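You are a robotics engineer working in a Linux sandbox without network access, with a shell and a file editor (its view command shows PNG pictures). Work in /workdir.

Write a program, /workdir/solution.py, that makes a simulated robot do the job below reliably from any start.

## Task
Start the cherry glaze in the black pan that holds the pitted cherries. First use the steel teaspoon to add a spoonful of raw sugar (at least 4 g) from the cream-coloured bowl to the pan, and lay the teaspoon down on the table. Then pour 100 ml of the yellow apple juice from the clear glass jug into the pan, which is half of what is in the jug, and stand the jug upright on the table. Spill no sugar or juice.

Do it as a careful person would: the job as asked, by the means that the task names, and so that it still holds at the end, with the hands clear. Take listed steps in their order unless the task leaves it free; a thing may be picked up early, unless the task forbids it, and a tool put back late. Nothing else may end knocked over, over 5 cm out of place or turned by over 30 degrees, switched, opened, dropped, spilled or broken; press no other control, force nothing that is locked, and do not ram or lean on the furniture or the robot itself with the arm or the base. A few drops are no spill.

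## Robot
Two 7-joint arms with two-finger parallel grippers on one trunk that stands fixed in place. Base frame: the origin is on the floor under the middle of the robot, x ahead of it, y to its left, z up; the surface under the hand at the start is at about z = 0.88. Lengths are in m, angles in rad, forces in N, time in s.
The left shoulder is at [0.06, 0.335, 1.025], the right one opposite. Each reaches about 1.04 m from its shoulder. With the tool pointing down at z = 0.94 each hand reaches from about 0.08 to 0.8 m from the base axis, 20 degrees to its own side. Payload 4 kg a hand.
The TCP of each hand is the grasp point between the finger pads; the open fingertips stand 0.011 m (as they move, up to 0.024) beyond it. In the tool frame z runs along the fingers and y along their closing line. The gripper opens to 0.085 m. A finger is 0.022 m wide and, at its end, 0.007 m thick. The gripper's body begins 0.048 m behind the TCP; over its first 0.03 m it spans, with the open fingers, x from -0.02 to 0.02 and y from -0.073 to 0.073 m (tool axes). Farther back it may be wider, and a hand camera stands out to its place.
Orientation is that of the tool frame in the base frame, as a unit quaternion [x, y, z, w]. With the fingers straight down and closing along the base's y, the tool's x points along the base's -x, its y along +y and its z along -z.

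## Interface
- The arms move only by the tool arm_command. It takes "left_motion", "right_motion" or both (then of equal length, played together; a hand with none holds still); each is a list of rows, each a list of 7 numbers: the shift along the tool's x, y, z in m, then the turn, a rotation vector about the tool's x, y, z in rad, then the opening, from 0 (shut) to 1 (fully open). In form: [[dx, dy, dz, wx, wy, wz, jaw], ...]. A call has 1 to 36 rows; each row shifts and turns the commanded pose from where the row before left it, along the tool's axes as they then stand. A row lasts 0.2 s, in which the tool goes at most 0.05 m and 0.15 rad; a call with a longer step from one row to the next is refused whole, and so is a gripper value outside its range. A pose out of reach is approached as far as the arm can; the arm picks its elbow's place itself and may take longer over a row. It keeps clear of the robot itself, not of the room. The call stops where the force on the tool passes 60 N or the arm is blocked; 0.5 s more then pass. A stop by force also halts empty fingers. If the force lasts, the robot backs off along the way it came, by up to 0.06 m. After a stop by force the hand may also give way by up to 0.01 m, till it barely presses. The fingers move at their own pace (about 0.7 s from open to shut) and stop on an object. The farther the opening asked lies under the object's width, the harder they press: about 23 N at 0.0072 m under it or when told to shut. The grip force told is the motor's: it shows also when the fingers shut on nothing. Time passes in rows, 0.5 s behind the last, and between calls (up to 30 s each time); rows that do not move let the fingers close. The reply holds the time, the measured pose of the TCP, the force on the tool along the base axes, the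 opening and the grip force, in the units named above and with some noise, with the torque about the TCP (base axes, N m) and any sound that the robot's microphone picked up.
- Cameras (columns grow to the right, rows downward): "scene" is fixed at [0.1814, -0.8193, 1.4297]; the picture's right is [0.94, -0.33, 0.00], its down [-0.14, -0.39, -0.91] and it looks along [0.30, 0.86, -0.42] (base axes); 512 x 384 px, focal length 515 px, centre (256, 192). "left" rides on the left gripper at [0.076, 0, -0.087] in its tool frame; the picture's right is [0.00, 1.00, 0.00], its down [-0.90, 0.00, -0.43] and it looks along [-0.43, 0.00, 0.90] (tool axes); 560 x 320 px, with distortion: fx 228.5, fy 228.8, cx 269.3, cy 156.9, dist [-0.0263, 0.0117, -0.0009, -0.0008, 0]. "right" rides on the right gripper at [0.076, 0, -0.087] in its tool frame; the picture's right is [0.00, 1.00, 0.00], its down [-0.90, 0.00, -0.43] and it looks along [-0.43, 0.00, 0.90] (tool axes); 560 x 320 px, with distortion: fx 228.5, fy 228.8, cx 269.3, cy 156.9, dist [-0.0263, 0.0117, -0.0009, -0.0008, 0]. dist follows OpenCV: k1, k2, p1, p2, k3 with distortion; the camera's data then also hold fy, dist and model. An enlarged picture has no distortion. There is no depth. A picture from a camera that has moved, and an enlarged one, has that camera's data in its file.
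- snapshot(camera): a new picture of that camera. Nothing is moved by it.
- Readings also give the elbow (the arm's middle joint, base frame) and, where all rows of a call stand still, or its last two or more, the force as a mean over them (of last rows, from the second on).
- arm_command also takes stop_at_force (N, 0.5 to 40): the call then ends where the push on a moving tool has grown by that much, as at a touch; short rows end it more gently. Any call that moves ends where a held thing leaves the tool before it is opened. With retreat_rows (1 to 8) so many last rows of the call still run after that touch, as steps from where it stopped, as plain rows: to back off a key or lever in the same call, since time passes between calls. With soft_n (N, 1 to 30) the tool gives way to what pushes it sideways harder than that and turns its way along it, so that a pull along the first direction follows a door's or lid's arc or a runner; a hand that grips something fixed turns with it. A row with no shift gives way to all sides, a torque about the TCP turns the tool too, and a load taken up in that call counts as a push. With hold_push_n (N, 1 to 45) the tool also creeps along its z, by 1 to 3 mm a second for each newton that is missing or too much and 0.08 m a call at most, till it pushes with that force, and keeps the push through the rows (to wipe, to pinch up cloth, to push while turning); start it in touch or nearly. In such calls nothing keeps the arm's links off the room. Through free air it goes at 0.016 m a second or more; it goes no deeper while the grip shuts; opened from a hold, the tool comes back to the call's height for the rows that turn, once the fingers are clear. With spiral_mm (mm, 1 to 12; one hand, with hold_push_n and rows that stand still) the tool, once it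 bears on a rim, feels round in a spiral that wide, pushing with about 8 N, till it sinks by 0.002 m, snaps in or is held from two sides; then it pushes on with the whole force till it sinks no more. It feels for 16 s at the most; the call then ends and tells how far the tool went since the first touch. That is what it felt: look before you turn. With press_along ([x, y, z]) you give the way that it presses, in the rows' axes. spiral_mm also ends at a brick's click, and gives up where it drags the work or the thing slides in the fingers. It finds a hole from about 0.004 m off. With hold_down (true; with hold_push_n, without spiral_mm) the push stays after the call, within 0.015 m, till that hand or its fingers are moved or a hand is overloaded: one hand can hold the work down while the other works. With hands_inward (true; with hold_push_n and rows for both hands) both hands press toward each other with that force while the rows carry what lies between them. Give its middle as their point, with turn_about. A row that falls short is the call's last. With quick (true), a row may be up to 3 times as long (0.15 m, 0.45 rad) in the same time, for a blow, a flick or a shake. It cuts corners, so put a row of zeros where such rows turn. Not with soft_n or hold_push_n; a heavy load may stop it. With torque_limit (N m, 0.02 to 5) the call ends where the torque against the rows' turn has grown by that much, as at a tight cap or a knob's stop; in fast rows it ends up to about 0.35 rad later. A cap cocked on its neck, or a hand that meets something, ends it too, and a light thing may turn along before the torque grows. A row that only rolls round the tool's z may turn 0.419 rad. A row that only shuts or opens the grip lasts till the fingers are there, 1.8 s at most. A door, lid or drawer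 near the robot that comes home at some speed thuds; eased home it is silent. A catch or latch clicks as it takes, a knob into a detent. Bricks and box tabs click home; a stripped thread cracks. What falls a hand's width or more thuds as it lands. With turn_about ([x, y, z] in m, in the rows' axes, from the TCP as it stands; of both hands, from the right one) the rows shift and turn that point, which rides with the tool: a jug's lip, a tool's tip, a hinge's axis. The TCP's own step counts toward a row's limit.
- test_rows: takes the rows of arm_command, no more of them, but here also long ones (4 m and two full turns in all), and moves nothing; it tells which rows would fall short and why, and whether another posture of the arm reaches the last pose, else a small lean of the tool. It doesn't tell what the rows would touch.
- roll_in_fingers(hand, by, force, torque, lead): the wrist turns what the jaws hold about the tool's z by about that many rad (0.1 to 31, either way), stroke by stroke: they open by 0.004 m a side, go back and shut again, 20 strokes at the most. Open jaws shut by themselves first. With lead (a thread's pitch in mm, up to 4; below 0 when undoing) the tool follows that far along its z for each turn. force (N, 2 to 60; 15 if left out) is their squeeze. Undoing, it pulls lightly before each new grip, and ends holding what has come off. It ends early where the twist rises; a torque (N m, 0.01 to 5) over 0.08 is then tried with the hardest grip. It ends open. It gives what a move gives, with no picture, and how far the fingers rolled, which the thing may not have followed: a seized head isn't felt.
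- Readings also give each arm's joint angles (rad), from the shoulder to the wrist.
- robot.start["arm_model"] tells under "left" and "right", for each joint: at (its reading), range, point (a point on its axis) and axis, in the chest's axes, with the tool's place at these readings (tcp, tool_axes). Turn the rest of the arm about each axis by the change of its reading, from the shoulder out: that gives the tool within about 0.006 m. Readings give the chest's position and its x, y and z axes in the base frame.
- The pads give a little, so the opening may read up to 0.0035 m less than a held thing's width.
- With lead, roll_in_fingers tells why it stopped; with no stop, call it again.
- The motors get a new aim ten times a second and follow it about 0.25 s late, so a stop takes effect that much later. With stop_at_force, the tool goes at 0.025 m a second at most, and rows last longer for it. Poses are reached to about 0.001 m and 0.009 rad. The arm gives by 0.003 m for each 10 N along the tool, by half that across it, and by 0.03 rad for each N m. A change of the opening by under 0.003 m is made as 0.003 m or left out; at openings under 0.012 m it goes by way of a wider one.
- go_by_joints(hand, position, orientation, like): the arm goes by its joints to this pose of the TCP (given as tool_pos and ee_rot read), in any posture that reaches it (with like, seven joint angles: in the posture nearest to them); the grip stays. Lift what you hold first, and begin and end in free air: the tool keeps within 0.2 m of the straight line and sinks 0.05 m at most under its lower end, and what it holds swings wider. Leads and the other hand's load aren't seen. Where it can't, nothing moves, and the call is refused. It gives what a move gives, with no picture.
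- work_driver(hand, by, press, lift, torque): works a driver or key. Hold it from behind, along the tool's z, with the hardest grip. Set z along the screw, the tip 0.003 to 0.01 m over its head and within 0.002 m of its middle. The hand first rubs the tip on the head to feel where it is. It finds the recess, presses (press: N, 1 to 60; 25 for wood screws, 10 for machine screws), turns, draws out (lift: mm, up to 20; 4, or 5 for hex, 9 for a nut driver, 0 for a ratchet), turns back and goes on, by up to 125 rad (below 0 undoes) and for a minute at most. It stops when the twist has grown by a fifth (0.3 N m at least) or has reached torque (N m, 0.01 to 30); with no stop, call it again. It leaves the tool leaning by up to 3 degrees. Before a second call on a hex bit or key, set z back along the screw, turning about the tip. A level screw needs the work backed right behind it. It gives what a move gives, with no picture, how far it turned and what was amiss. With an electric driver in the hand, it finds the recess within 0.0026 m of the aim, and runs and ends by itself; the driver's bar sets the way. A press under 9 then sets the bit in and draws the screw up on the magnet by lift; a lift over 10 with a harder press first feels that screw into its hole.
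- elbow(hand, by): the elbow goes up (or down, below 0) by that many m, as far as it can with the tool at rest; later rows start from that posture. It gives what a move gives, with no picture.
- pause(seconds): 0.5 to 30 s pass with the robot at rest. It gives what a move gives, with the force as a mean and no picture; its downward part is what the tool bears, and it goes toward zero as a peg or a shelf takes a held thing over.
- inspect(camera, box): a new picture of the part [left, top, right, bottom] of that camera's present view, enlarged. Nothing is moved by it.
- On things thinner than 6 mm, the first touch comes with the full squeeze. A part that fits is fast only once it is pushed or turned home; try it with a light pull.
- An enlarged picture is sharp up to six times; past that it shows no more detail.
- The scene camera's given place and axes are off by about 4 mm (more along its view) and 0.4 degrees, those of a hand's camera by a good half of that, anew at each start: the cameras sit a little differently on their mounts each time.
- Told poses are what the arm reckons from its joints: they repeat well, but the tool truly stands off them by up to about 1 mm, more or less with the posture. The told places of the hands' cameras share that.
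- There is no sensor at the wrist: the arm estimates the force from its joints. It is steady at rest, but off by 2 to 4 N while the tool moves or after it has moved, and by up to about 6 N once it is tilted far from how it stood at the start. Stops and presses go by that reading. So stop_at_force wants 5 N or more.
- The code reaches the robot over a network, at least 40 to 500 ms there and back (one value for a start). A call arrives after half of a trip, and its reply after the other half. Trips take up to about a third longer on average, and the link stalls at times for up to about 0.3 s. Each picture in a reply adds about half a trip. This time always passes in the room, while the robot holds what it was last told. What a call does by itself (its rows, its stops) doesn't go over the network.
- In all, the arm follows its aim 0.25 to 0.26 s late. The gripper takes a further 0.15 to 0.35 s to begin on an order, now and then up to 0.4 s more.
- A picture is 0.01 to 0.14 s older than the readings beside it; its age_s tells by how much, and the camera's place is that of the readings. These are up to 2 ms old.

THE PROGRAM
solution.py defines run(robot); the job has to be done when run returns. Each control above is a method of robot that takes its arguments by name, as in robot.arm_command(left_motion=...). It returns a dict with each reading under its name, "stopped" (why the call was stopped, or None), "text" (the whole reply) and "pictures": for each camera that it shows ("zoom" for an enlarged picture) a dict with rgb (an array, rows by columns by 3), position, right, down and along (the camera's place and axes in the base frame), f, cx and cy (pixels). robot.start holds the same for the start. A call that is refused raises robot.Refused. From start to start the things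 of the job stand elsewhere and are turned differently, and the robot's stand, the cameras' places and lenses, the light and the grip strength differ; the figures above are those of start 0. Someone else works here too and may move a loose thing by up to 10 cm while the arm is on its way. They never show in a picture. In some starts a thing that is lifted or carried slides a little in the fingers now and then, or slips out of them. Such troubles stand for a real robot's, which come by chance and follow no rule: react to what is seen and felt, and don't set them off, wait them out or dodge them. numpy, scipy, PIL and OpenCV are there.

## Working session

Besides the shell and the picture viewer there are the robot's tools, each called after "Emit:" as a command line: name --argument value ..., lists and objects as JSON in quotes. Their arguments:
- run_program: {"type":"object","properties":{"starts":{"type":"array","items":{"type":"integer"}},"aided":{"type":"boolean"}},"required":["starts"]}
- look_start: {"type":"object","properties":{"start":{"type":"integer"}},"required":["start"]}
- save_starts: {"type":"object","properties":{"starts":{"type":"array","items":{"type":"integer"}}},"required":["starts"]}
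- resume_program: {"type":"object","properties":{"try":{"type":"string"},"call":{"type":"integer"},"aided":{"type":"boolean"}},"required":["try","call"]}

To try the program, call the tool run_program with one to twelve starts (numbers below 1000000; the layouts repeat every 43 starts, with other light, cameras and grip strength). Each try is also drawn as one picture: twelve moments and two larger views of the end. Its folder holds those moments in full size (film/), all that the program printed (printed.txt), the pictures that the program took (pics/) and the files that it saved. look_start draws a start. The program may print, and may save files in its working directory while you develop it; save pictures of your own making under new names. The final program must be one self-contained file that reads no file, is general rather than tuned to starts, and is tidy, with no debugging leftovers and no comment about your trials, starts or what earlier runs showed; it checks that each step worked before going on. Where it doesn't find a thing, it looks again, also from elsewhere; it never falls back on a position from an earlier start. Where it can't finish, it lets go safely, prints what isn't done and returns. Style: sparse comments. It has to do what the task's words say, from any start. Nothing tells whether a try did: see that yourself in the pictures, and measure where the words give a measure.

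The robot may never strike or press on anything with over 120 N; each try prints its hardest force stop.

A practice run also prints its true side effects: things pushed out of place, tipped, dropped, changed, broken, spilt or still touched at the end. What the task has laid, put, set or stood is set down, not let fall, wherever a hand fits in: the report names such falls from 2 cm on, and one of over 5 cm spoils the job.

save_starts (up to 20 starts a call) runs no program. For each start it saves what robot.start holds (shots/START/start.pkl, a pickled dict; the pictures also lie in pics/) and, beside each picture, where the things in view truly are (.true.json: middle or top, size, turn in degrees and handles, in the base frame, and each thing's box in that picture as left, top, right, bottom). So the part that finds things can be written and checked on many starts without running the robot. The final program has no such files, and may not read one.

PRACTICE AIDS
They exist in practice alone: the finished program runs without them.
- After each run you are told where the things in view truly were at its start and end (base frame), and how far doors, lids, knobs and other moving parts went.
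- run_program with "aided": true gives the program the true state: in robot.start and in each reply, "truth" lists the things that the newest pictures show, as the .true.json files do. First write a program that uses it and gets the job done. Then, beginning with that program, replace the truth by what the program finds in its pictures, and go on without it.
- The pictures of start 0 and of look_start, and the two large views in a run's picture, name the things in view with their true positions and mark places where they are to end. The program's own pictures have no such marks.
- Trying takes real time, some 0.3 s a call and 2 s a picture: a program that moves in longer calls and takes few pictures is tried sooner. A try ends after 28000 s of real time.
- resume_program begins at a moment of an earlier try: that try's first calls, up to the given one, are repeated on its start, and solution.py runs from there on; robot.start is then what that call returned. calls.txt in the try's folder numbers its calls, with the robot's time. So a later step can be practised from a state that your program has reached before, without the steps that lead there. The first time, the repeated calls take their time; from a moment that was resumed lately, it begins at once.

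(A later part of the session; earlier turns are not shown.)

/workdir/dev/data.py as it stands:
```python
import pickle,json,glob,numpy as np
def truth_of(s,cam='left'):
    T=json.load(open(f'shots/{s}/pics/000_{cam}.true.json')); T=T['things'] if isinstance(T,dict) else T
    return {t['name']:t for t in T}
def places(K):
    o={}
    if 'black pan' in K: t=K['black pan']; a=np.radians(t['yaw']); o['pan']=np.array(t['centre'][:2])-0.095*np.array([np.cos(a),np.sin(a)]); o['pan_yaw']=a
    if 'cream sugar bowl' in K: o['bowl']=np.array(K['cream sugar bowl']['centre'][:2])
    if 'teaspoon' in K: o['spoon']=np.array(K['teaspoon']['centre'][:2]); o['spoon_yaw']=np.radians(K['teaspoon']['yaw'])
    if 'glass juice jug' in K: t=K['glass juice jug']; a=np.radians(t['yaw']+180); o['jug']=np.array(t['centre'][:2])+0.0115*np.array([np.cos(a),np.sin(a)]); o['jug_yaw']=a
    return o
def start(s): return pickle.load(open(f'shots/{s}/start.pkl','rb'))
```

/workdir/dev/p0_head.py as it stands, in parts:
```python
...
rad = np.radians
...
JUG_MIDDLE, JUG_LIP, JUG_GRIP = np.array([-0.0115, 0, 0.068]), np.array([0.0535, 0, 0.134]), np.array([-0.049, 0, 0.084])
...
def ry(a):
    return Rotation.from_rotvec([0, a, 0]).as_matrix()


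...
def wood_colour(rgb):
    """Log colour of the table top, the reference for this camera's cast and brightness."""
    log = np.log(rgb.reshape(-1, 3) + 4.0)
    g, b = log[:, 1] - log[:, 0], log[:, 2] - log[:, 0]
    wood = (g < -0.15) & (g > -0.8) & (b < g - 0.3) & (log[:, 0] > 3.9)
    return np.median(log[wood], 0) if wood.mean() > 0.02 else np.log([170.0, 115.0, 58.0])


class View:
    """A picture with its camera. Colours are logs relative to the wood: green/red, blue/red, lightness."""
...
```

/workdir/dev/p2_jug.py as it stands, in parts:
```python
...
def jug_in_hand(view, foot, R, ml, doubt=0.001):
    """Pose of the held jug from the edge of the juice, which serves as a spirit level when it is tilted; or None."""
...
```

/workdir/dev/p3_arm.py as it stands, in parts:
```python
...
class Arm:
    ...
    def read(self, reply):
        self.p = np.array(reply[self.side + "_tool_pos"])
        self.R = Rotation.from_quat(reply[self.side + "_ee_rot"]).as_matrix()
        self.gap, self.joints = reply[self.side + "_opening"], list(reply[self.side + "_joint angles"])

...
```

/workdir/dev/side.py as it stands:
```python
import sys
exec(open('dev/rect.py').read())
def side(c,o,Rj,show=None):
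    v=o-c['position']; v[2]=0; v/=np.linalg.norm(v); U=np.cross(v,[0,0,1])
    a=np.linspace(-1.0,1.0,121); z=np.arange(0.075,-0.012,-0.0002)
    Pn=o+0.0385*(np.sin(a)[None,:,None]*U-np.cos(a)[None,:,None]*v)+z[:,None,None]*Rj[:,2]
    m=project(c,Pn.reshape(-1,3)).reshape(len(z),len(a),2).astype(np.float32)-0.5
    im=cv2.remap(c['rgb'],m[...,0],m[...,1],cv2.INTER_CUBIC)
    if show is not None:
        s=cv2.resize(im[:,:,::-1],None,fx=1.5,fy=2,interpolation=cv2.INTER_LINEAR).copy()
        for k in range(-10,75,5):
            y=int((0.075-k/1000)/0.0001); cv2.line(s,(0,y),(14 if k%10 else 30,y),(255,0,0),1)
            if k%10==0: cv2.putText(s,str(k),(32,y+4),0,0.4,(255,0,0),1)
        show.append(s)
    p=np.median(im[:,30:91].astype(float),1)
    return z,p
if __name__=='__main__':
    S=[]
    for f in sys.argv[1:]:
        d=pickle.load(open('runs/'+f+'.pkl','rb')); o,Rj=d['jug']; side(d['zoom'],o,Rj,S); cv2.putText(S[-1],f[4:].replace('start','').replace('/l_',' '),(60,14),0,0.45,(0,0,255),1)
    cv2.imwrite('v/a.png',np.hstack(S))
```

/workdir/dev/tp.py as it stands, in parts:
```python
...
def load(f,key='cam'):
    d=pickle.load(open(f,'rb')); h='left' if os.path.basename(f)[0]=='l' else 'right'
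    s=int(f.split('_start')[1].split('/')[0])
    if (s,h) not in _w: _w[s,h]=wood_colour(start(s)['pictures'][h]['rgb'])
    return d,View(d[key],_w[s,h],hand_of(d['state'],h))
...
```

```bash
cd /workdir; sed -n 640,912p solution.py
```

```text
            raise Retry("the fingers missed the teaspoon's handle")
        middle, R = arm.pose()
        arm.holds_at(on_table(middle), R)
        lift = 0.012 if np.linalg.norm(self.spot - middle) < 0.13 else 0.075
        arm.move([(middle + lift * UP, R), (self.spot + lift * UP, R)], step=0.012)
        arm.go(self.spot + 0.012 * UP, rz(rad(SCOOP_YAW)))
        middle, R = arm.pose()
        seen = spoon_in_hand(arm.look(), middle, R)
        if arm.gap < 0.006 or not lies_flat(seen):
            raise Retry("the teaspoon has slipped in the fingers")
        arm.holds_at(middle + seen[0] * [1, 1, 0], R)
        arm.unwind()
        arm.rise_to(0.075)

    def hover(self, find, vessel, past):
        """Holds the spoon level over a vessel and finds that anew."""
        for height in (0.085, 0.085, 0.13, 0.13):
            self.arm.go(*tip_over(vessel, past, height), step=0.012)
            seen = find(self.arm.look(), vessel)
            if seen is not None and np.linalg.norm(seen - vessel) < 0.02:
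                return seen
            vessel = vessel if seen is None else seen
        raise Retry("the bowl or the pan is not where it was")

    def load(self):
        if self.arm.gap < 0.006:
            raise Retry("the teaspoon has slipped")
        return spoon_load(self.arm.look(), *self.arm.pose())

    def empty_into(self, pan):
        for way in (SPRINKLE, TIP_OUT):
            self.arm.move([spoon_pose(SPOON_EDGE, pan + place, *angles) for place, *angles in way], step=0.005, turn=0.04)
            self.arm.wait(0.5)
            middle, R = self.arm.pose()
            self.arm.move([(middle + 0.015 * UP, R), tip_over(pan, 0.03, 0.085)], turn=0.1)
            if spoon_load(self.arm.look(), *self.arm.pose()) < EMPTY_SPOON:
                return
        raise Retry("sugar stays on the teaspoon")

    def put_down(self):
        arm = self.arm
        if arm.laden():
            if np.linalg.norm((arm.pose()[0] - self.spot)[:2]) > 0.01:
                arm.rise_to(0.075)
                arm.go(self.spot + 0.075 * UP, rz(rad(SCOOP_YAW)), step=0.02)
            arm.go(self.spot + 0.012 * UP, rz(rad(SCOOP_YAW)), step=0.02)
            arm.wait(0.5)
            arm.touch_down(0.004, step=0.0008)
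        if arm.jaw == 0:
            arm.grip(0.22)
        if arm.hold is not BARE_HOLD:
            arm.rise_to(0.10)
        if not self.put_away:
            arm.search(teaspoon=find_spoon)
            self.put_away = True


# ---------------------------------------------------------------- juice

WATCH = (on_table((0.47, 0.40), 0.28), rx(rad(-30)) @ rz(np.pi))  # the left hand's view of the pan
# The jug on its way: its lip from the pan's middle, yaw and tilt in degrees, height of its lowest point.
APPROACH = [((0.075, -0.10), 105, 0, 0.015), ((0.03, -0.05), 125, 30, 0.052),
            ((-0.03, -0.025), 145, 46, 0.066), ((-0.045, -0.02), 150, 48, 0.066)]
STAND_OFF, PLAY = -0.065 * LEANING[:, 2], np.array([0.003, 0, 0])
SHORT_ML = 9.0


def jug_pose(pan, swing, lip, yaw, tilt, height):
    R = rz(swing + rad(yaw)) @ ry(rad(tilt))
    return on_table(pan + rz(swing) @ [*lip, 0] - R @ JUG_LIP, height + JUG_R * np.sin(rad(tilt))), R


def plan_approach(foot, R, pan, handle):
    """Poses that take the jug to the pan as low as the pan and its handle allow, and the swing that avoids the handle."""
    swing = 0.0 if handle is None else np.interp(np.degrees(wrap(handle)), [-87, -55, -54, -22], rad([0, 32, -32, 0]))
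    path = np.linspace(foot, jug_pose(pan, swing, *APPROACH[0])[0], 20)[:, :2] - pan[:2]
    height = 0.015 if np.linalg.norm(path, axis=1).min() > PAN_R + JUG_R + 0.008 else PAN_H + 0.015
    bar = None if handle is None else np.linspace(PAN_R, PAN_REACH, 20)[:, None] * heading(handle)[:2]
    if bar is None or np.linalg.norm(path[:, None] - bar, axis=-1).min() < JUG_R + 0.016:
        height = 0.125
    way = [jug_pose(pan, swing, lip, yaw, tilt, max(low, height) if tilt < 40 else low) for lip, yaw, tilt, low in APPROACH]
    return [(foot + height * UP, R)] + way, swing


class Juice:
    name = f"pour {POUR_ML:.0f} ml of juice into the pan"
    tool = "stand the jug on the table"

    def __init__(self, left, right):
        self.arm, self.other = right, left
        self.done, self.put_away = False, True
        self.full, self.full_depth, self.ml, self.begun, self.tipped = JUG_ML, None, JUG_ML, False, False
        self.offset = None  # where the hand's camera sees the jug, from where it is
        self.gripped, self.way_back = None, []

    def work(self):
        arm = self.arm
        self.other.hold = BARE_HOLD
        self.other.unwind()
        self.other.go(*WATCH)
        foot, views = arm.search(jug=lambda view: find_juice(view, ml=self.ml))
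        foot, R = self.reach(foot)
        if self.done:
            return
        pan = self.see_pan(views[-1])
        way, swing = plan_approach(foot, R, pan, find_pan_handle(views, pan))
        self.take(foot, R)
        for stage, pose in enumerate(way):
            self.way_back = way[:stage][::-1] if pose[0][2] > TABLE + 0.02 else []
            arm.go(*pose, step=0.012 if stage else 0.005, turn=0.06)
            view = self.check_grip(0.011)
            if stage == 1 and np.linalg.norm(self.see_pan(view) - pan) > 0.015:
                raise Retry("the pan has moved")
        self.pour(lambda tilt: jug_pose(pan, swing, *APPROACH[-1][:2], tilt, APPROACH[-1][3]))

    def see_pan(self, view):
        for source in (self.other.look(), view):
            pan = find_pan(source)
            if pan is not None:
                return pan
        pan, _ = self.other.search(pan=find_pan)
        self.other.go(*WATCH)
        return pan

    def reach(self, foot):
        """Brings the open fingers down beside the jug's handle, once they hover right over it."""
        arm, yaw, facing = self.arm, np.pi / 2, False
        arm.hold, arm.jaw = JUG_HOLD, 0.6
        for _ in range(8):
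            arm.go(foot + rz(yaw) @ STAND_OFF, rz(yaw))
            view = arm.look()
            seen = find_juice(view, foot, self.ml)
            if seen is None:
                break
            moved, foot = np.linalg.norm(seen - foot) > 0.015, seen
            if moved:
                facing = False
                continue
            spout = find_jug_handle(arm.look_closer(view, foot + 0.1 * UP, 0.1), foot)
            if spout is None and not facing:
                yaw += rad(50)
                continue
            turn = 0.0 if spout is None else wrap(spout - yaw)
            yaw, facing = yaw + turn, True
            if abs(turn) > rad(6):
                continue
            R = rz(yaw)
            arm.move([(foot + R @ (STAND_OFF - PLAY), R)])
            if arm.move([(foot - R @ PLAY, R)], step=0.008, touch=12):
                raise Retry("the fingers met something above the jug's handle")
            seen = self.gauge(foot)
            if np.linalg.norm(seen - foot) > 0.007:
                break
            return seen, R
        raise Retry("the jug is not where it was")

    def take(self, foot, R):
        """Grips the handle with the fingertips against the jug's wall, which keeps it from swinging down."""
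        arm, self.put_away = self.arm, False
        arm.jaw = 0.24
        arm.go(foot - R @ PLAY, R)
        arm.move([(foot + R @ PLAY, R)], step=0.0015)
        arm.grip(0)
        foot, R = arm.pose()
        seen = juice_level(arm.look(), foot, self.ml)
        if not 0.009 < arm.gap < 0.015 or seen is None or np.linalg.norm(seen[0] - on_table(foot)) > 0.008:
            raise Retry("the fingers missed the jug's handle")
        arm.holds_at(on_table(foot), rz(np.arctan2(R[1, 0], R[0, 0])))
        self.gripped, self.offset[:2] = arm.hold, (R.T @ (seen[0] - foot))[:2]

    def gauge(self, foot):
        """Reads the level in the standing jug. Its fall over a pour tells how much went into the pan."""
        seen = juice_level(self.arm.look(), foot, self.ml)
        if seen is None:
            raise Retry("the juice's level cannot be seen")
        foot, depth = seen[0], seen[1] - JUG_INSIDE[0, 0]
        if self.offset is None and abs(depth * ML_PER_M - JUG_ML) > 30:
            self.full = self.ml = depth * ML_PER_M
        if self.tipped:
            self.ml = self.full - (self.full_depth - depth) * ML_PER_M_SEEN
        elif not self.begun:
            self.full_depth = depth
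        self.offset, self.tipped = (depth - self.ml / ML_PER_M) * UP, False
        self.done, self.put_away = self.full - self.ml > POUR_ML - SHORT_ML, True
        return foot

    def follow_slide(self):
        """Corrects the hold if the jug has slid in the fingers. Returns the view, or None if the jug isn't in it."""
        arm = self.arm
        arm.wait(0.5)
        view, (foot, R) = arm.look(), arm.pose()
        offset = R @ self.offset
        seen = jug_in_hand(view, foot + offset, R, self.ml, doubt=15 if self.tipped else 0.001)
        if seen is None or arm.gap < 0.008:
            return None
        slide = seen[0] - offset - foot + (seen[1] - R) @ JUG_MIDDLE
        if np.linalg.norm(slide) > 0.004 or Rotation.from_matrix(R.T @ seen[1]).magnitude() > rad(0.8):
            arm.holds_at(seen[0] - offset, seen[1])
        return view

    def check_grip(self, limit):
        view = self.follow_slide()
        before, now = (T.T @ (JUG_MIDDLE - p) for p, T in (self.gripped, self.arm.hold))
        if view is None or np.linalg.norm(now - before) > limit:
            raise Retry("the jug has slid in the fingers")
        return view

    def pour(self, tilted):
        """Tilts the jug till the juice behind its neck is what has to stay, and again if it sagged in the fingers."""
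        arm, keep, ready = self.arm, self.full - POUR_ML, APPROACH[-1][2]
        first, last = np.degrees([tilt_leaving(self.ml), tilt_leaving(keep)])
        self.ml, self.tipped, self.begun = keep, True, True
        for _ in range(3):
            arm.move([tilted(max(first - 2, ready))], turn=0.035)
            arm.move([tilted(last)], turn=0.015)
            for _ in range(2):
                arm.wait(2)
            arm.move([tilted(ready)], turn=0.045)
            held = arm.hold[1]
            self.check_grip(0.016)
            sag = np.degrees(tilt_of(arm.R @ held.T) - tilt_of(arm.pose()[1]))
            if sag < 0.8:
                return
            first = last - sag

    def put_down(self):
        arm = self.arm
        while arm.laden() and self.way_back:
            if len(self.way_back) == 2:
                self.follow_slide()
            try:
                arm.move(self.way_back[:1], step=0.02, turn=0.1)
            except Retry:
                self.way_back = [(foot + 0.025 * UP, R) for foot, R in [arm.pose()] + self.way_back]
                raise
            self.way_back.pop(0)
        for _ in range(2):
            if arm.laden() and arm.pose()[0][2] > TABLE + 0.004:
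                arm.touch_down(0.012, step=0.002)
        if arm.jaw == 0:
            arm.grip(0.6)
        if arm.hold is BARE_HOLD:
            return
        foot, R = arm.pose()
        try:
            if not self.put_away:
                self.gauge(foot)
        finally:
            arm.move([(foot + R @ STAND_OFF, R), (foot + R @ STAND_OFF + [-0.03, 0, 0.04], R)])
            arm.hold = BARE_HOLD


def attempt(robot, action):
    try:
        action()
    except (Retry, robot.Refused) as trouble:
        print(f"Trouble: {trouble}")
        return False
    return True


def run(robot):
    left, right = Arm(robot, "left", 36), Arm(robot, "right", 9)
    sugar, juice = Sugar(left, right), Juice(left, right)
    for step in (sugar, juice):
        for _ in range(7):
            attempt(robot, step.work)
            if not any(attempt(robot, step.put_down) for _ in range(3)) or step.done:
                break
        if not step.done or step.arm.laden():
            break
    undone = [text for step in (sugar, juice) for text, done in ((step.name, step.done), (step.tool, step.put_away)) if not done]
    print(f"Not done: {'; '.join(undone)}" if undone else f"Done, with {juice.full - juice.ml:.0f} ml of juice poured")
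```

```bash
cd /workdir; cat v/t24.py; ls -d runs/* 2>/dev/null | tail -5; ls | head -50; cat dev/sub.py; cat dev/build.py
```

```text
import json,re
exec(open('dev/tp.py').read())
def pic(f):
    c={k:(np.array(v) if isinstance(v,list) else v) for k,v in json.load(open(f[:-4]+'.json')).items()}; c['rgb']=cv2.imread(f)[:,:,::-1].copy(); return c
LEANING=ry(rad(-10))@np.diag([1.,-1,-1]); HOLD=(JUG_GRIP-0.024*LEANING[:,2],LEANING)
A=np.array([[0,1,0],[-0.903,0,-0.43],[-0.43,0,0.903]])
for r in sys.argv[1:]:
    r='runs/'+r; wood=wood_colour(pic(r+'/pics/000_right.png')['rgb']); out=[]; n=0; poured=False
    L=[l.split() for l in open(r+'/calls.txt') if l[0].isdigit()]
    pours=[float(L[i][1]) for i in range(len(L)-1) if L[i][3]==L[i+1][3]=='pause']
    for f in sorted(glob.glob(r+'/pics/*_right.png'))[1:]:
        c=pic(f); T=np.array([c['right'],c['down'],c['along']]).T@A; p=c['position']-T@[0.076,0,-0.087]
        R=T@HOLD[1].T; o=p-R@HOLD[0]; t=np.degrees(np.arccos(min(1,R[2,2])))
        if not 38<t<62 or o[2]>1.0: n=0; continue
        n+=1; poured|=n>2
        if n<2: continue
        DBG.clear(); s=jug_in_hand(View(c,wood),o,R,110 if poured else 200,doubt=15 if poured else 0.001)
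        out.append('%.1f %s'%(t,'None' if s is None else '%s tilt %.1f'%((1000*R.T@(s[0]-o+(s[1]-R)@JUG_MIDDLE))[[0,2]].round(),np.degrees(tilt_of(s[1])))+(' POURED %.0f'%(200-110-DBG[-1][1]+2) if poured else '')))
    print(r[5:],'gauge',re.findall(r'with (\d+) ml',open(r+'/printed.txt').read()),'wet %.0f s'%(float(L[-1][1])-pours[0]+4),' | '.join(out))
runs/037_start135
runs/037_start136
runs/037_start137
runs/037_start138
runs/037_start139
__pycache__
dev
pics
runs
shots
solution.py
start0
v
def sub(f,a,b):
    s=open('dev/'+f+'.py').read(); assert s.count(a)==1,(f,a,s.count(a)); open('dev/'+f+'.py','w').write(s.replace(a,b))
import sys,glob,re
src=''.join(open(f).read() for f in sorted(glob.glob('dev/p[0-4]_*.py')))
if sys.argv[1]=='final':
    src=''.join(l for l in src.splitlines(True) if 'DBG.append' not in l)
else:
    src+='\nDRY=%s\nSKIP=%r\n'%(sys.argv[1],sys.argv[2] if len(sys.argv)>2 else '')+open('dev/w_dev.py').read()
    for f in sys.argv[3:]: src+=open(f).read()
open('solution.py','w').write(src); compile(src,'solution.py','exec'); print(len(src.splitlines()),'lines')
```

```bash
cd /workdir; cat dev/tp.py | head -30; cat dev/w_dev.py; grep -n "DBG" dev/p*.py; python3 v/t24.py $(cd runs; ls -d 036_* 037_*)
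```

```text
import glob,time,sys,os
exec(open('dev/data.py').read()); DBG=[]
for f in sorted(glob.glob('dev/p[0-2]_*.py')): exec(open(f).read())
np.set_printoptions(precision=1,suppress=True,linewidth=170)
def hand_of(st,h): return np.array(st[h+'_tool_pos']),Rotation.from_quat(st[h+'_ee_rot']).as_matrix(),st[h+'_opening']
_w={}
def load(f,key='cam'):
    d=pickle.load(open(f,'rb')); h='left' if os.path.basename(f)[0]=='l' else 'right'
    s=int(f.split('_start')[1].split('/')[0])
    if (s,h) not in _w: _w[s,h]=wood_colour(start(s)['pictures'][h]['rgb'])
    return d,View(d[key],_w[s,h],hand_of(d['state'],h))
def sview(s,h):
    S=start(s); c=S['pictures'][h]
    return View(c,wood_colour(c['rgb']),None if h=='scene' else hand_of(S,h))
def tr(s):
    K={}
    for c in ('scene','left','right'): K.update(truth_of(s,c))
    return places(K)
def rep(name,items,fn,key,yaw=False):
    E=[];bad=[];Q=[];t0=time.process_time()
    for tag,v,T,near in items:
        DBG.clear(); r=fn(v,near); q=DBG[-1] if DBG else (0,0)
        if r is None: bad.append((tag,'none',q)); continue
        p=r[0] if yaw else r; e=list((p[:2]-T[key])*1000)+([np.degrees(wrap(r[1]-T[key+'_yaw']))] if yaw else [])
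        if np.abs(e).max()>20: bad.append((tag,np.round(e).tolist(),q))
        else: E.append(e); Q.append(q)
    E=np.array(E); Q=np.array(Q)
    print(name,'n',len(E),*(('mean',E.mean(0),'sd',E.std(0),'max',np.abs(E).max(0),'qmin',Q.min(0).tolist(),'qmed',np.median(Q,0).round(2).tolist()) if len(E) else ()),'t %.2f'%((time.process_time()-t0)/max(1,len(E)+len(bad))),'BAD',len(bad),bad[:6])
def runs(pat,key=None,k='cam'):
    for f in sorted(glob.glob('runs/'+pat+'.pkl')):


# ================================================================ DEV ONLY
import pickle as _pk
DBG = []
_S = dict(t=0.0, known={}, n=0, last={})
np.set_printoptions(precision=1, suppress=True, linewidth=200)
def _say(*a): print('%6.1f' % _S['t'], *a, file=open('log.txt', 'a'))
class _Proxy:
    def __init__(s, r): s._r = r; s.start = r.start; s.Refused = r.Refused; s._note(r.start)
    def _note(s, rep):
        for t in rep.get('truth') or []: _S['known'][t['name']] = t
        if rep.get('truth'): _S['truth'] = rep['truth']
        if 'time_s' in rep: _S['t'] = rep['time_s']
        if 'left_tool_pos' in rep: _S['last'] = {k: v for k, v in rep.items() if k.startswith(('left', 'right', 'time'))}
    def __getattr__(s, name):
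        f = getattr(s._r, name)
        def g(**kw):
            rep = f(**kw); s._note(rep)
            if rep.get('stopped'): _say('stop', rep['stopped'][:90])
            if 'reach' in rep.get('text', ''): _say('REACH', [l[:110] for l in rep['text'].splitlines() if 'reach' in l])
            if 'heard' in rep.get('text', '') or 'sound' in rep.get('text', ''): _say('SOUND', [l[:110] for l in rep['text'].splitlines() if 'heard' in l or 'sound' in l])
            if name in ('snapshot', 'inspect'):
                _S['n'] += 1; c = list(rep['pictures'].values())[0]
                _pk.dump(dict(cam=c, known=dict(_S['known']), truth=rep.get('truth'), state=_S['last'], poses={k: a.pose() for k, a in _S.get('arms', {}).items()}), open('%s_%03d.pkl' % (kw['camera'][0], _S['n']), 'wb'))
            return rep
        return g
def _places():
    K = _S['known']; o = {}
    if 'black pan' in K: t = K['black pan']; a = rad(t['yaw']); o['pan'] = on_table(np.array(t['centre']) - 0.095 * heading(a))
    if 'cream sugar bowl' in K: o['bowl'] = on_table(K['cream sugar bowl']['centre'])
    if 'teaspoon' in K: o['spoon'] = on_table(K['teaspoon']['centre'])
    if 'glass juice jug' in K: t = K['glass juice jug']; o['jug'] = on_table(np.array(t['centre']) - 0.0115 * heading(rad(t['yaw'])))
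    return o
def _wrap(name, show):
    f = globals()[name]
    def g(*a, **k):
        DBG.clear(); r = f(*a, **k)
        try: _say('#%03d' % _S['n'], name, None if r is None else show(r, *a), DBG[-1:])
        except Exception as e: _say('#%03d' % _S['n'], name, r, repr(e))
        return r
    globals()[name] = g
def _err(p, key): return (p - _places()[key])[:2] * 1000 if key in _places() else p[:2] * 1000
def _T(n): return _S['known'].get(n)
def _spoon_true(o, R):
    s = _T('teaspoon')
    return 'true', R.T @ (np.array(s['centre']) - o - R @ [0, 0, 0.007]) * 1000, s['tilt'] if s else None
def _jug_true(o, R):
    j = _T('glass juice jug')
    return ('true', R.T @ (np.array(j['centre']) - o - R @ JUG_MIDDLE) * 1000, round(j['tilt'] - np.degrees(np.arccos(min(1, R[2, 2]))), 1)) if j else ()
_wrap('find_pan', lambda r, *a: _err(r, 'pan'))
_wrap('find_bowl', lambda r, *a: _err(r, 'bowl'))
_wrap('find_juice', lambda r, *a: _err(r, 'jug'))
_wrap('find_spoon', lambda r, *a: (_err(r[0], 'spoon'), round(float(np.degrees(wrap(r[1] - (rad(_T('teaspoon')['yaw']) if _T('teaspoon') else 0)))), 1), _T('teaspoon') and _T('teaspoon')['tilt'], r[0][:2] * 100))
_wrap('find_clear_spot', lambda r, v, s, y: (r[:2] * 100, (r - s)[:2] * 100))
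_wrap('find_pan_handle', lambda r, *a: round(float(np.degrees(r))))
_wrap('find_jug_handle', lambda r, *a: (round(float(np.degrees(r))), _T('glass juice jug') and _T('glass juice jug')['yaw'] + 180))
_wrap('juice_level', lambda r, *a: (_err(r[0], 'jug'), round(r[1] * 1000, 1)))
_wrap('spoon_in_hand', lambda r, v, o, R: (R.T @ r[0] * 1000, np.degrees(r[1]), _T('teaspoon') and _spoon_true(o, R)))
_wrap('spoon_load', lambda r, v, o, R: (round(float(r), 2), _T('teaspoon') and _spoon_true(o, R)))
_wrap('jug_in_hand', lambda r, v, o, R, *a: (round(float(np.degrees(np.arccos(min(1, R[2, 2]))))), R.T @ (r[0] - o + (r[1] - R) @ JUG_MIDDLE) * 1000, round(float(np.degrees(Rotation.from_matrix(R.T @ r[1]).as_rotvec()[1])), 1), _jug_true(*_S['arms']['right'].pose())))
_wrap('camera_offset', lambda r, v, p, R, g: round(float(r @ R[:, 1] * 1000), 1))
_unw = Arm.unwind
def _u(s):
    j = s.joints; _unw(s)
    if j is not s.joints: _say('unwind', np.array(j), np.array(s.joints))
Arm.unwind = _u
_init = Arm.__init__
def _i(s, robot, side, *a): _init(s, robot, side, *a); _S.setdefault('arms', {})[side] = s
Arm.__init__ = _i
_grip = Arm.grip
def _g(s, jaw): _grip(s, jaw); _say('grip', s.side, jaw, s.gap, 'z %.1f' % ((s.pose()[0][2] - TABLE) * 1000))
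Arm.grip = _g
_att = attempt
def attempt(robot, action):
    _say('--', action.__qualname__); r = _att(robot, action)
    if not r: _say('-- FAILED')
    return r
_pr = Juice.pour
def _p(s, t): _say('pour from', round(s.ml)); _pr(s, t); _say('poured')
Juice.pour = _p
if DRY:
    def _pour(s, tilted): s.pours += 1
    Juice.pour = _pour
    _gauge = Juice.gauge
    def _ga(s, foot): r = _gauge(s, foot); s.done = s.pours >= DRY; return r
    Juice.gauge = _ga
if SKIP == 'sugar':
    def _w(s): s.done = True
    Sugar.work = _w; Sugar.put_down = lambda s: None
if SKIP == 'juice':
    def _w(s): s.done = True
    Juice.work = _w; Juice.put_down = lambda s: None
_run = run
def run(robot):
    P = _Proxy(robot)
    def side(tag):
        P.snapshot(camera='scene')
        if 'jug' not in _places() or DRY: return
        if not 0 < View(robot.start['pictures']['scene'], [0, 0, 0]).project(_places()['jug'] + 0.04 * UP)[0] < 520: return
        v = View(robot.start['pictures']['scene'], [0, 0, 0]); u = v.project(_places()['jug'] + 0.04 * UP)
        c = P.inspect(camera='scene', box=[int(max(u[0] - 48, 0)), int(max(u[1] - 40, 0)), int(min(u[0] + 48, 512)), int(min(u[1] + 40, 384))])['pictures']['zoom']
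        _pk.dump(dict(zoom=c, jug=(_places()['jug'], np.eye(3))), open('side_%s.pkl' % tag, 'wb'))
    if not DRY: side('a')
    _run(P); _say('end'); print('t', _S['t'])
    if not DRY: side('b')
dev/p1_find.py:76:    DBG.append((round(float(score.max()), 2), round(float(share), 2)))
dev/p1_find.py:137:    DBG.append((round(float(best[0]), 2), round(float(share), 2)))
dev/p1_find.py:197:    DBG.append(np.array(places) * 1000)
dev/p2_jug.py:18:    DBG.append((round(float(score.max()), 2), round(float(rival), 2)))
dev/p2_jug.py:76:    DBG.append((round(float(share), 2), round(1000 * q[4], 1)))
036_start114 gauge ['108'] wet 30 s 44.5 [ 2. -3.] tilt 47.8 | 44.9 [ 2. -7.] tilt 48.0 POURED 104
036_start115 gauge ['98'] wet 42 s 48.1 [5. 1.] tilt 47.9 | 48.1 [9. 2.] tilt 43.7 POURED 57 | 52.3 [9. 1.] tilt 47.0 POURED 96
036_start116 gauge ['103'] wet 63 s 48.5 [2. 3.] tilt 48.1 | 48.2 [5. 2.] tilt 44.9 POURED 75 | 51.0 [6. 3.] tilt 46.8 POURED 93 | 51.9 [6. 3.] tilt 47.1 POURED 98
036_start119 gauge ['103'] wet 27 s 45.3 [  1. -14.] tilt 47.1 | 45.8 [  1. -18.] tilt 47.9 POURED 96
036_start124 gauge ['113'] wet 30 s 45.7 [2. 1.] tilt 48.2 | 45.8 [ 3. -3.] tilt 48.0 POURED 106
036_start92 gauge ['104'] wet 61 s 47.7 [3. 1.] tilt 48.2 | 47.6 [8. 8.] tilt 41.6 POURED 60 | 54.0 [9. 3.] tilt 46.9 POURED 92 | 54.9 [10.  3.] tilt 47.2 POURED 103 | 38.2 [10.  1.] tilt 31.2 POURED 98
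037_start128 gauge ['106'] wet 28 s 47.9 [ 4. -1.] tilt 48.0 | 47.7 [ 4. -5.] tilt 47.5 POURED 102
037_start129 gauge ['104'] wet 29 s 48.2 [1. 1.] tilt 48.1 | 48.2 [ 2. -2.] tilt 48.0 POURED 99
037_start130 gauge ['103'] wet 27 s 48.5 [0. 5.] tilt 48.2 | 48.6 [1. 0.] tilt 47.8 POURED 100
037_start131 gauge ['119'] wet 59 s 49.5 [ 6. -0.] tilt 47.3 | 49.8 [ 7. -4.] tilt 46.9 POURED 99 | 51.1 [ 9. -2.] tilt 45.6 POURED 98 | 53.7 [ 9. -2.] tilt 48.1 POURED 109
037_start132 gauge ['111'] wet 27 s 48.9 [ 3. -1.] tilt 48.0 | 49.3 [ 4. -4.] tilt 48.3 POURED 108
037_start133 gauge ['109'] wet 26 s 48.5 [ 2. -3.] tilt 48.4 | 48.6 [ 3. -6.] tilt 48.0 POURED 101
037_start134 gauge ['103'] wet 29 s 48.2 [1. 3.] tilt 48.3 | 47.4 [ 1. -0.] tilt 47.1 POURED 101
037_start135 gauge ['110'] wet 61 s 46.4 [ 1. -2.] tilt 48.2 | 46.2 [ 4. -5.] tilt 45.6 POURED 100 | 48.8 [ 7. -1.] tilt 43.4 POURED 102 | 53.3 [ 7. -2.] tilt 47.6 POURED 104
037_start136 gauge ['101'] wet 29 s 48.5 [4. 0.] tilt 48.0 | 48.3 [ 4. -3.] tilt 47.8 POURED 103
037_start137 gauge ['107'] wet 28 s 45.0 [ 0. -5.] tilt 48.0 | 45.1 [ 1. -8.] tilt 47.9 POURED 102
037_start138 gauge ['110'] wet 33 s 43.8 [ 1. -5.] tilt 47.9 | 44.0 [ 1. -9.] tilt 47.9 POURED 103
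037_start139 gauge ['106'] wet 28 s 48.0 [ 1. -0.] tilt 48.1 | 47.7 [ 1. -5.] tilt 47.6 POURED 101
```

```bash
cd /workdir; ls runs/037_start131; cat runs/037_start131/printed.txt; tail -75 runs/037_start131/calls.txt | cut -c1-150
```

```text
calls.txt
film
film.png
pics
printed.txt
solution.py
Trouble: the jug has slid in the fingers
Done, with 119 ml of juice poured
70 113.2 s arm_command
71 114.1 s arm_command
72 116.1 s arm_command
73 116.2 s snapshot
74 118.6 s arm_command
75 118.7 s snapshot
76 118.9 s inspect
77 119.8 s arm_command
78 120.7 s arm_command
79 120.8 s snapshot
80 121.0 s inspect
81 121.9 s arm_command
82 125.1 s arm_command
83 125.2 s snapshot
84 125.4 s snapshot
85 128.2 s arm_command
86 130.1 s arm_command
87 131.7 s arm_command
88 131.8 s snapshot
89 133.3 s arm_command
90 134.1 s arm_command
91 135.2 s pause
92 135.3 s snapshot
93 136.9 s arm_command
94 138.1 s pause
95 138.2 s snapshot
96 138.5 s snapshot
97 142.1 s arm_command
98 143.1 s arm_command
99 144.2 s pause
100 144.3 s snapshot
101 146.8 s arm_command
102 147.9 s pause
103 148.0 s snapshot
104 149.4 s arm_command
105 150.7 s pause
106 150.8 s snapshot
107 153.8 s arm_command
108 156.2 s arm_command
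109 158.2 s arm_command
110 160.8 s pause
111 163.4 s pause
112 165.8 s arm_command
113 167.1 s arm_command
114 168.2 s pause
115 168.3 s snapshot
116 171.0 s arm_command
117 172.9 s arm_command
118 174.3 s arm_command
119 176.9 s pause
120 179.6 s pause
121 182.0 s arm_command
122 183.2 s arm_command
123 184.3 s pause
124 184.4 s snapshot
125 187.1 s arm_command
126 189.0 s arm_command
127 190.6 s arm_command
128 193.2 s pause
129 195.8 s pause
130 198.2 s arm_command
131 199.5 s arm_command
132 200.6 s pause
133 200.7 s snapshot
134 201.8 s arm_command
135 203.5 s arm_command
136 204.6 s pause
137 204.8 s snapshot
138 207.0 s arm_command
139 208.0 s arm_command
140 210.4 s arm_command
141 211.8 s arm_command
142 213.4 s arm_command
143 213.5 s snapshot
144 215.4 s arm_command
```

```bash
cd /workdir; cat > v/t30.py <<'E'
import json,re
exec(open('dev/tp.py').read())
def pic(f):
    c={k:(np.array(v) if isinstance(v,list) else v) for k,v in json.load(open(f[:-4]+'.json')).items()}; c['rgb']=cv2.imread(f)[:,:,::-1].copy(); return c
LEANING=ry(rad(-10))@np.diag([1.,-1,-1]); HOLD=(JUG_GRIP-0.024*LEANING[:,2],LEANING)
A=np.array([[0,1,0],[-0.903,0,-0.43],[-0.43,0,0.903]])
for r in sys.argv[1:]:
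    r='runs/'+r; wood=wood_colour(pic(r+'/pics/000_right.png')['rgb']); out=[]; n=0; poured=False
    for f in sorted(glob.glob(r+'/pics/*_right.png'))[1:]:
        c=pic(f); T=np.array([c['right'],c['down'],c['along']]).T@A; p=c['position']-T@[0.076,0,-0.087]
        R=T@HOLD[1].T; o=p-R@HOLD[0]; t=np.degrees(np.arccos(min(1,R[2,2])))
        if not 38<t<62 or o[2]>1.0: n=0; continue
        n+=1; poured|=n>2
        ml=100 if poured else 200
        DBG.clear(); s=jug_in_hand(View(c,wood),o,R,ml,doubt=15)
        out.append('None' if s is None else '%s%.0f(%.2f)'%('' if poured else 'pre ',ml+DBG[-1][1],DBG[-1][0]))
    print(r[5:],'gauge',re.findall(r'with (\d+) ml',open(r+'/printed.txt').read()),' | '.join(out))
E
python3 v/t30.py $(cd runs; ls -d 03[2-4]_* 036_* 037_*)
```

```text
032_start100 gauge ['102'] pre 208(1.00) | pre 209(1.00)
032_start101 gauge ['99'] pre 200(1.00) | pre 214(1.00)
032_start102 gauge ['107'] pre 208(1.00) | pre 214(1.00)
032_start103 gauge ['108'] pre 199(1.00) | pre 211(1.00)
032_start92 gauge ['93'] pre 211(1.00) | pre 213(1.00) | pre 197(1.00) | pre 194(1.00) | pre 194(0.74) | pre 185(0.74)
032_start93 gauge ['112'] pre 212(1.00) | pre 213(1.00)
032_start94 gauge ['102'] pre 209(1.00) | pre 213(1.00)
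032_start95 gauge ['105'] pre 209(1.00) | pre 211(1.00)
032_start96 gauge ['102'] pre 210(1.00) | pre 210(1.00)
032_start97 gauge ['103'] pre 210(1.00) | pre 210(1.00)
032_start98 gauge ['107'] pre 210(1.00) | pre 212(1.00)
032_start99 gauge ['103'] pre 212(1.00) | pre 213(1.00)
033_start104 gauge ['106'] pre 214(1.00) | pre 213(1.00)
033_start105 gauge ['106'] pre 210(1.00) | pre 208(0.92)
033_start106 gauge ['111'] pre 216(1.00) | pre 213(1.00)
033_start107 gauge ['108'] pre 216(1.00) | pre 214(1.00)
033_start108 gauge ['102'] pre 212(1.00) | pre 211(1.00)
033_start109 gauge ['108'] pre 212(1.00) | pre 212(1.00)
033_start110 gauge ['108'] pre 214(1.00) | pre 212(1.00) | pre 193(0.72) | pre 183(0.72)
033_start111 gauge ['99'] pre 212(1.00) | pre 212(1.00)
033_start112 gauge ['100'] pre 211(1.00) | pre 210(1.00)
033_start113 gauge ['95'] pre 216(1.00) | pre 217(1.00)
033_start114 gauge ['102'] pre 200(1.00) | pre 212(1.00) | pre 192(0.77) | pre 183(0.77)
033_start115 gauge ['102'] pre 212(1.00) | pre 217(1.00) | pre 194(0.81) | pre 182(0.79)
034_start116 gauge ['101'] pre 215(1.00) | pre 214(1.00) | pre 195(0.74) | pre 180(0.74)
034_start117 gauge ['102'] pre 212(1.00) | pre 213(1.00)
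034_start118 gauge ['100'] pre 210(1.00) | pre 210(0.96)
034_start119 gauge ['123'] pre 210(1.00) | pre 213(1.00) | pre 193(0.79) | pre 184(0.77) | pre 191(0.70) | pre 187(0.70) | pre 196(0.68) | pre 184(0.70)
034_start120 gauge ['104'] pre 212(1.00) | pre 214(1.00)
034_start121 gauge ['101'] pre 211(1.00) | pre 212(1.00)
034_start122 gauge ['103'] pre 210(1.00) | pre 214(1.00)
034_start123 gauge ['107'] pre 212(1.00) | pre 213(1.00)
034_start124 gauge ['98'] pre 213(1.00) | pre 200(1.00) | pre 192(0.72) | pre 182(0.72)
034_start125 gauge ['101'] pre 211(1.00) | pre 211(1.00)
034_start126 gauge ['108'] pre 212(1.00) | pre 214(1.00)
034_start127 gauge ['105'] pre 210(1.00) | pre 214(1.00)
036_start114 gauge ['108'] pre 212(1.00) | pre 212(1.00) | 98(1.00)
036_start115 gauge ['98'] pre 214(1.00) | pre 214(1.00) | 145(1.00) | 106(1.00)
036_start116 gauge ['103'] pre 217(1.00) | pre 217(1.00) | 127(1.00) | 109(1.00) | 103(1.00)
036_start119 gauge ['103'] pre 200(1.00) | pre 215(1.00) | 106(1.00)
036_start124 gauge ['113'] pre 212(1.00) | pre 210(1.00) | 95(1.00)
036_start92 gauge ['104'] pre 210(1.00) | pre 210(1.00) | 114(0.80) | 110(1.00) | 100(1.00) | 104(1.00)
037_start128 gauge ['106'] pre 214(1.00) | pre 214(1.00) | 100(1.00)
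037_start129 gauge ['104'] pre 211(1.00) | pre 212(1.00) | 102(1.00)
037_start130 gauge ['103'] pre 212(1.00) | pre 213(1.00) | 101(0.99)
037_start131 gauge ['119'] pre 200(1.00) | pre 216(1.00) | 103(0.99) | 104(1.00) | 93(1.00)
037_start132 gauge ['111'] pre 200(1.00) | pre 214(1.00) | 93(1.00)
037_start133 gauge ['109'] pre 210(1.00) | pre 213(1.00) | 100(0.99)
037_start134 gauge ['103'] pre 211(1.00) | pre 212(1.00) | 101(1.00)
037_start135 gauge ['110'] pre 211(1.00) | pre 212(1.00) | 102(0.98) | 100(1.00) | 98(0.98)
037_start136 gauge ['101'] pre 211(1.00) | pre 214(1.00) | 99(1.00)
037_start137 gauge ['107'] pre 210(1.00) | pre 212(1.00) | 100(1.00)
037_start138 gauge ['110'] pre 210(1.00) | pre 214(1.00) | 98(1.00)
037_start139 gauge ['106'] pre 206(1.00) | pre 210(1.00) | 100(1.00)
```

```bash
cd /workdir; ls v; cat v/t15.py; grep -l side_ v/*.py; ls runs/*/side_b.pkl | wc -l; ls runs/*/side_b.pkl | tail -30; ls runs/037_start131/film
```

```text
a.png
b.png
c.png
fr.pkl
lev.png
list.txt
pour.png
t1.py
t10.py
t11.py
t12.py
t13.py
t14.py
t15.py
t16.py
t17.py
t18.py
t19.py
t2.py
t20.py
t21.py
t22.py
t23.py
t24.py
t3.py
t30.py
t4.py
t5.py
t6.py
t7.py
t8.py
t9.py
# replays the program's readings on the pictures of an unaided try
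import sys,glob,json,re
exec(open('dev/tp.py').read())
def pic(f):
    c={k:(np.array(v) if isinstance(v,list) else v) for k,v in json.load(open(f[:-4]+'.json')).items()}; c['rgb']=cv2.imread(f)[:,:,::-1].copy(); return c
tiles=[]
for r in sys.argv[1:]:
    r='runs/'+r; L=[l.split() for l in open(r+'/calls.txt') if l[0].isdigit()]
    pours=[L[i][1] for i in range(len(L)-1) if L[i][3]==L[i+1][3]=='pause']
    wood=wood_colour(pic(r+'/pics/000_right.png')['rgb']); lev=[]
    for f in sorted(glob.glob(r+'/pics/*_right.png'))[1:]:
        c=pic(f)
        if abs(c['position'][2]-1.089)<0.012 and c['along'][2]<-0.95:
            v=View(c,wood); d=c['down']*[1,1,0]; g=c['position']+0.007*d/np.linalg.norm(d)
            s=max((juice_level(v,g,ml) for ml in (200,150,100)),key=lambda s:s is not None)
            lev.append(None if s is None else round(s[1]*1000,1))
    print(r[5:],'pours at',pours,'levels',[float(x) if x else x for x in lev])
    ls=sorted(glob.glob(r+'/pics/*_left.png')); first=int(os.path.basename(sorted(glob.glob(r+'/pics/*_right.png'))[1])[:3])
    ls=[f for f in ls if int(os.path.basename(f)[:3])<first]
    low=[f for f in ls if pic(f)['position'][2]<1.12 and pic(f)['position'][1]<0.14]
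    t=np.hstack([pic(f)['rgb'][0:150,170:400,::-1][:,:w] for f,w in zip(low[-2:],(140,230))]).copy()
    cv2.putText(t,r.split('start')[1],(2,14),0,0.55,(0,255,255),2); tiles.append(t)
while len(tiles)%3: tiles.append(tiles[0]*0)
cv2.imwrite('v/a.png',cv2.resize(np.vstack([np.hstack(tiles[i:i+3]) for i in range(0,len(tiles),3)]),None,fx=1.25,fy=1.25,interpolation=cv2.INTER_CUBIC))
v/t14.py
30
runs/028_start0/side_b.pkl
runs/028_start23/side_b.pkl
runs/029_start86/side_b.pkl
runs/029_start87/side_b.pkl
runs/029_start88/side_b.pkl
runs/029_start89/side_b.pkl
runs/029_start90/side_b.pkl
runs/029_start91/side_b.pkl
runs/032_start100/side_b.pkl
runs/032_start101/side_b.pkl
runs/032_start102/side_b.pkl
runs/032_start103/side_b.pkl
runs/032_start92/side_b.pkl
runs/032_start93/side_b.pkl
runs/032_start94/side_b.pkl
runs/032_start95/side_b.pkl
runs/032_start96/side_b.pkl
runs/032_start97/side_b.pkl
runs/032_start98/side_b.pkl
runs/032_start99/side_b.pkl
runs/035_start105/side_b.pkl
runs/035_start106/side_b.pkl
runs/035_start110/side_b.pkl
runs/035_start114/side_b.pkl
runs/035_start115/side_b.pkl
runs/035_start116/side_b.pkl
runs/035_start119/side_b.pkl
runs/035_start124/side_b.pkl
runs/035_start127/side_b.pkl
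runs/035_start92/side_b.pkl
00_0s.png
01_19s.png
02_31s.png
03_54s.png
04_74s.png
05_86s.png
06_106s.png
07_120s.png
08_143s.png
09_171s.png
10_193s.png
11_215s.png
```

```bash
cd /workdir; cat v/t14.py; python3 v/t14.py $(cd runs; ls -d 032_* 035_*) 2>&1 | tail -40
```

```text
import sys,glob,re,os
exec(open('dev/side.py').read().split("if __name__")[0])
def depth(f):
    d=pickle.load(open(f,'rb')); o,Rj=d['jug']; z,p=side(d['zoom'],o,Rj); g=np.log(p[:,1]+4); dg=np.convolve(g,[1,1,1,0,-1,-1,-1],'same'); dg[:4]=dg[-4:]=0
    ok=p.sum(1)>10; ok=np.convolve(ok,np.ones(15),'same')>14.5
    lo=np.where((z<0.02)&ok,-dg,0); i=lo.argmax()
    hi=np.where((z>z[i]+0.014)&(z<z[i]+(0.05 if f.endswith('a.pkl') else 0.03))&ok,-dg,0); j=hi.argmax()
    return (z[j]-z[i])*1000 if lo[i]>0.3 else np.nan
for r in sys.argv[1:]:
    r='runs/'+r; log=open(r+'/log.txt').read()
    a,b=(depth(r+'/side_%s.pkl'%t) if os.path.exists(r+'/side_%s.pkl'%t) else np.nan for t in 'ab')
    pr=re.findall(r'with (\d+) ml',open(r+'/printed.txt').read())
    fs=sorted(glob.glob(r+'/r_*.pkl')); st=pickle.load(open(fs[-2],'rb'))['state']
    L=[re.sub(r'array|np.float64|[(),\[\]]','',l) for l in log.splitlines()]
    k=[i for i,l in enumerate(L) if 'pour from' in l][-1]
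    f=lambda l:' '.join(l.split()[3:])[:52]
    print(r[5:],'%.1f %.1f true %.0f'%(a,b,(43.6-b)/43.6*200),'gauge',pr,'F %.1f'%st['right_gripper_force'],'dt %.1f'%(float(L[k+1].split()[0])-float(L[k].split()[0])),'|',f(L[k-1]),'|',f(L[k+3]))
032_start100 41.6 19.6 true 110 gauge ['102'] F 31.4 dt 16.2 | 48 -0.9 0.3 0.6 0.4 'true' 0.5 0. -0.6 -0.2 1.0 0.0 | 30 -0.3 0.3 -4.6 0.2 'true' 0.1 1.3 -0.3 -0.5 0.98 3
032_start101 nan nan true nan gauge ['99'] F 37.7 dt 18.3 | 48 -0.5 -0.1 -0.2 -0.3 'true' 0.2 1.2 -0.5 -0.8 1.0  | 30 0.6 0.3 -3.4 0.1 'true' 0.9 -0.2 -0.9 -0.1 1.0 7.
032_start102 44.0 nan true nan gauge ['107'] F 23.1 dt 16.7 | 48 -0.7 -0.4 0.9 -0.3 'true' 2.5 0.1 -1.6 -0.9 1.0 0 | 30 4.5 -0.1 -6.4 -2.8 'true' 6.9 0.7 -3.9 -4.0 1.0 -
032_start103 nan 22.0 true 99 gauge ['108'] F 35.0 dt 16.5 | 48 -0.5 0. 0.6 -0.2 'true' 1.3 1.1 -0.6 0.1 1.0 0.0 | 30 0.1 0.1 -4.9 -0.1 'true' 1.3 0.9 -1. -0.2 1.0 -0.
032_start92 44.0 24.0 true 90 gauge ['93'] F 19.5 dt 15.7 | 48 -0.4 0.1 2.5 0.7 'true' 1.8 0.9 0.5 0.1 1.0 0.0 | 30 3.4 -0.2 4.3 -2.3 'true' 4.1 1.1 2.6 -2.9 0.99 0.
032_start93 43.8 20.4 true 106 gauge ['112'] F 25.1 dt 15.9 | 48 -0.8 0.2 0.3 0.2 'true' 0.5 0.2 -1.7 0.8 1.0 0.0 | 30 -0.1 -0.4 -3.5 0.1 'true' 0.2 -0.4 -0.9 0.2 1.0 -
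032_start94 43.0 21.0 true 104 gauge ['102'] F 36.9 dt 15.8 | 48 -0.7 -0.2 1.2 -0.1 'true' 2. 0.9 0. -0.1 1.0 0.0 | 30 0.1 -0.4 -2.6 0.2 'true' 1.4 0.6 -0.2 -0.0 1.0 2.
032_start95 nan nan true nan gauge ['105'] F 33.6 dt 15.9 | 48 -1.3 -0. 2.6 0.1 'true' 0.7 -0.3 -0.6 -0.1 1.0 0. | 30 -0.7 0.4 -0.9 0.2 'true' 0.6 -0.7 -0.2 -0.1 0.99 
032_start96 44.6 22.2 true 98 gauge ['102'] F 24.1 dt 18.7 | 48 -1. -0.2 1. 0.4 'true' 0.8 -0.5 -0.1 -0.4 1.0 0.0 | 30 0.4 0.3 -3.4 0.4 'true' 1.2 -0.1 -0.2 -0.0 0.98 4
032_start97 44.8 21.2 true 103 gauge ['103'] F 36.8 dt 19.6 | 48 -1.7 0.7 1.2 0.3 'true' 0.8 1. -0.7 0.1 1.0 0.0 | 30 -0.8 0.6 -2.7 0.4 'true' 1. 0.7 -0.4 0.2 1.0 -1.6
032_start98 45.6 22.6 true 96 gauge ['107'] F 38.1 dt 15.7 | 48 -0.8 -0.8 1. 0.1 'true' 1.4 0.4 -0.4 -0.1 1.0 0.0 | 30 -0.2 0. -3. 0.4 'true' 1.1 0.8 -0.5 -0.1 1.0 1.3
032_start99 44.4 21.6 true 101 gauge ['103'] F 39.0 dt 17.7 | 48 -1.1 0. 1.3 0.0 'true' 1. 0.5 -0.5 0.4 1.0 0.0 | 30 -0.2 0.1 -2.9 0.1 'true' 0.4 0.2 0.1 -0.4 0.99 1.
035_start105 45.2 22.6 true 96 gauge ['106'] F 21.4 dt 0.0 | 48 2.6 -0.1 -1.8 -1.0 'true' 3.5 0.1 -3.6 -1.2 1.0 0 | 
035_start106 44.8 22.0 true 99 gauge ['98'] F 24.3 dt 0.0 | 48 -0.9 -0.6 3. 0.1 'true' 0.7 0.8 -0.6 0.8 1.0 0.0 | 
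035_start110 nan nan true nan gauge ['100'] F 24.9 dt 0.0 | 48 -1. -0.2 0.4 0.6 'true' 0.7 -1.4 -1.9 0.2 1.0 0.0 | 
035_start114 nan nan true nan gauge ['100'] F 23.5 dt 0.0 | 48 -0.7 0.1 2.9 0.1 'true' 0.4 0.7 -0.1 0.0 1.0 0.0 | 
035_start115 nan nan true nan gauge ['97'] F 22.9 dt 0.0 | 48 -0.8 -0.7 1. -0.0 'true' 0.8 0. -0.3 0.0 1.0 0.0 | 
035_start116 43.0 21.8 true 100 gauge ['99'] F 21.1 dt 0.0 | 48 -0.6 0.2 1.6 0.0 'true' 0.9 0.1 -0.1 -0.6 0.87 0. | 
035_start119 44.4 nan true nan gauge ['105'] F 37.1 dt 0.0 | 48 -1. 0.1 2.2 0.2 'true' 0.5 -0.2 -0.5 0.1 1.0 0.0 | 
035_start124 44.4 22.2 true 98 gauge ['99'] F 25.4 dt 0.0 | 48 -0. 0. -1.1 0.5 'true' 1.7 0.5 -3.1 -1.2 1.0 0.0 | 
035_start127 nan nan true nan gauge ['95'] F 40.4 dt 0.0 | 48 0. 0.1 0.3 -0.3 'true' 1. -0.4 -1.9 -0.2 1.0 0.0 | 
035_start92 44.0 18.2 true 117 gauge ['116'] F 19.9 dt 0.0 | 48 -0.6 -0.4 2. 0.2 'true' 1.2 0.6 0.3 0.6 1.0 0.0 | 78.6 -0.1 0.1 -1.3 1.6 'true' 0.5 0.7 6.1 1.4 1.0
```

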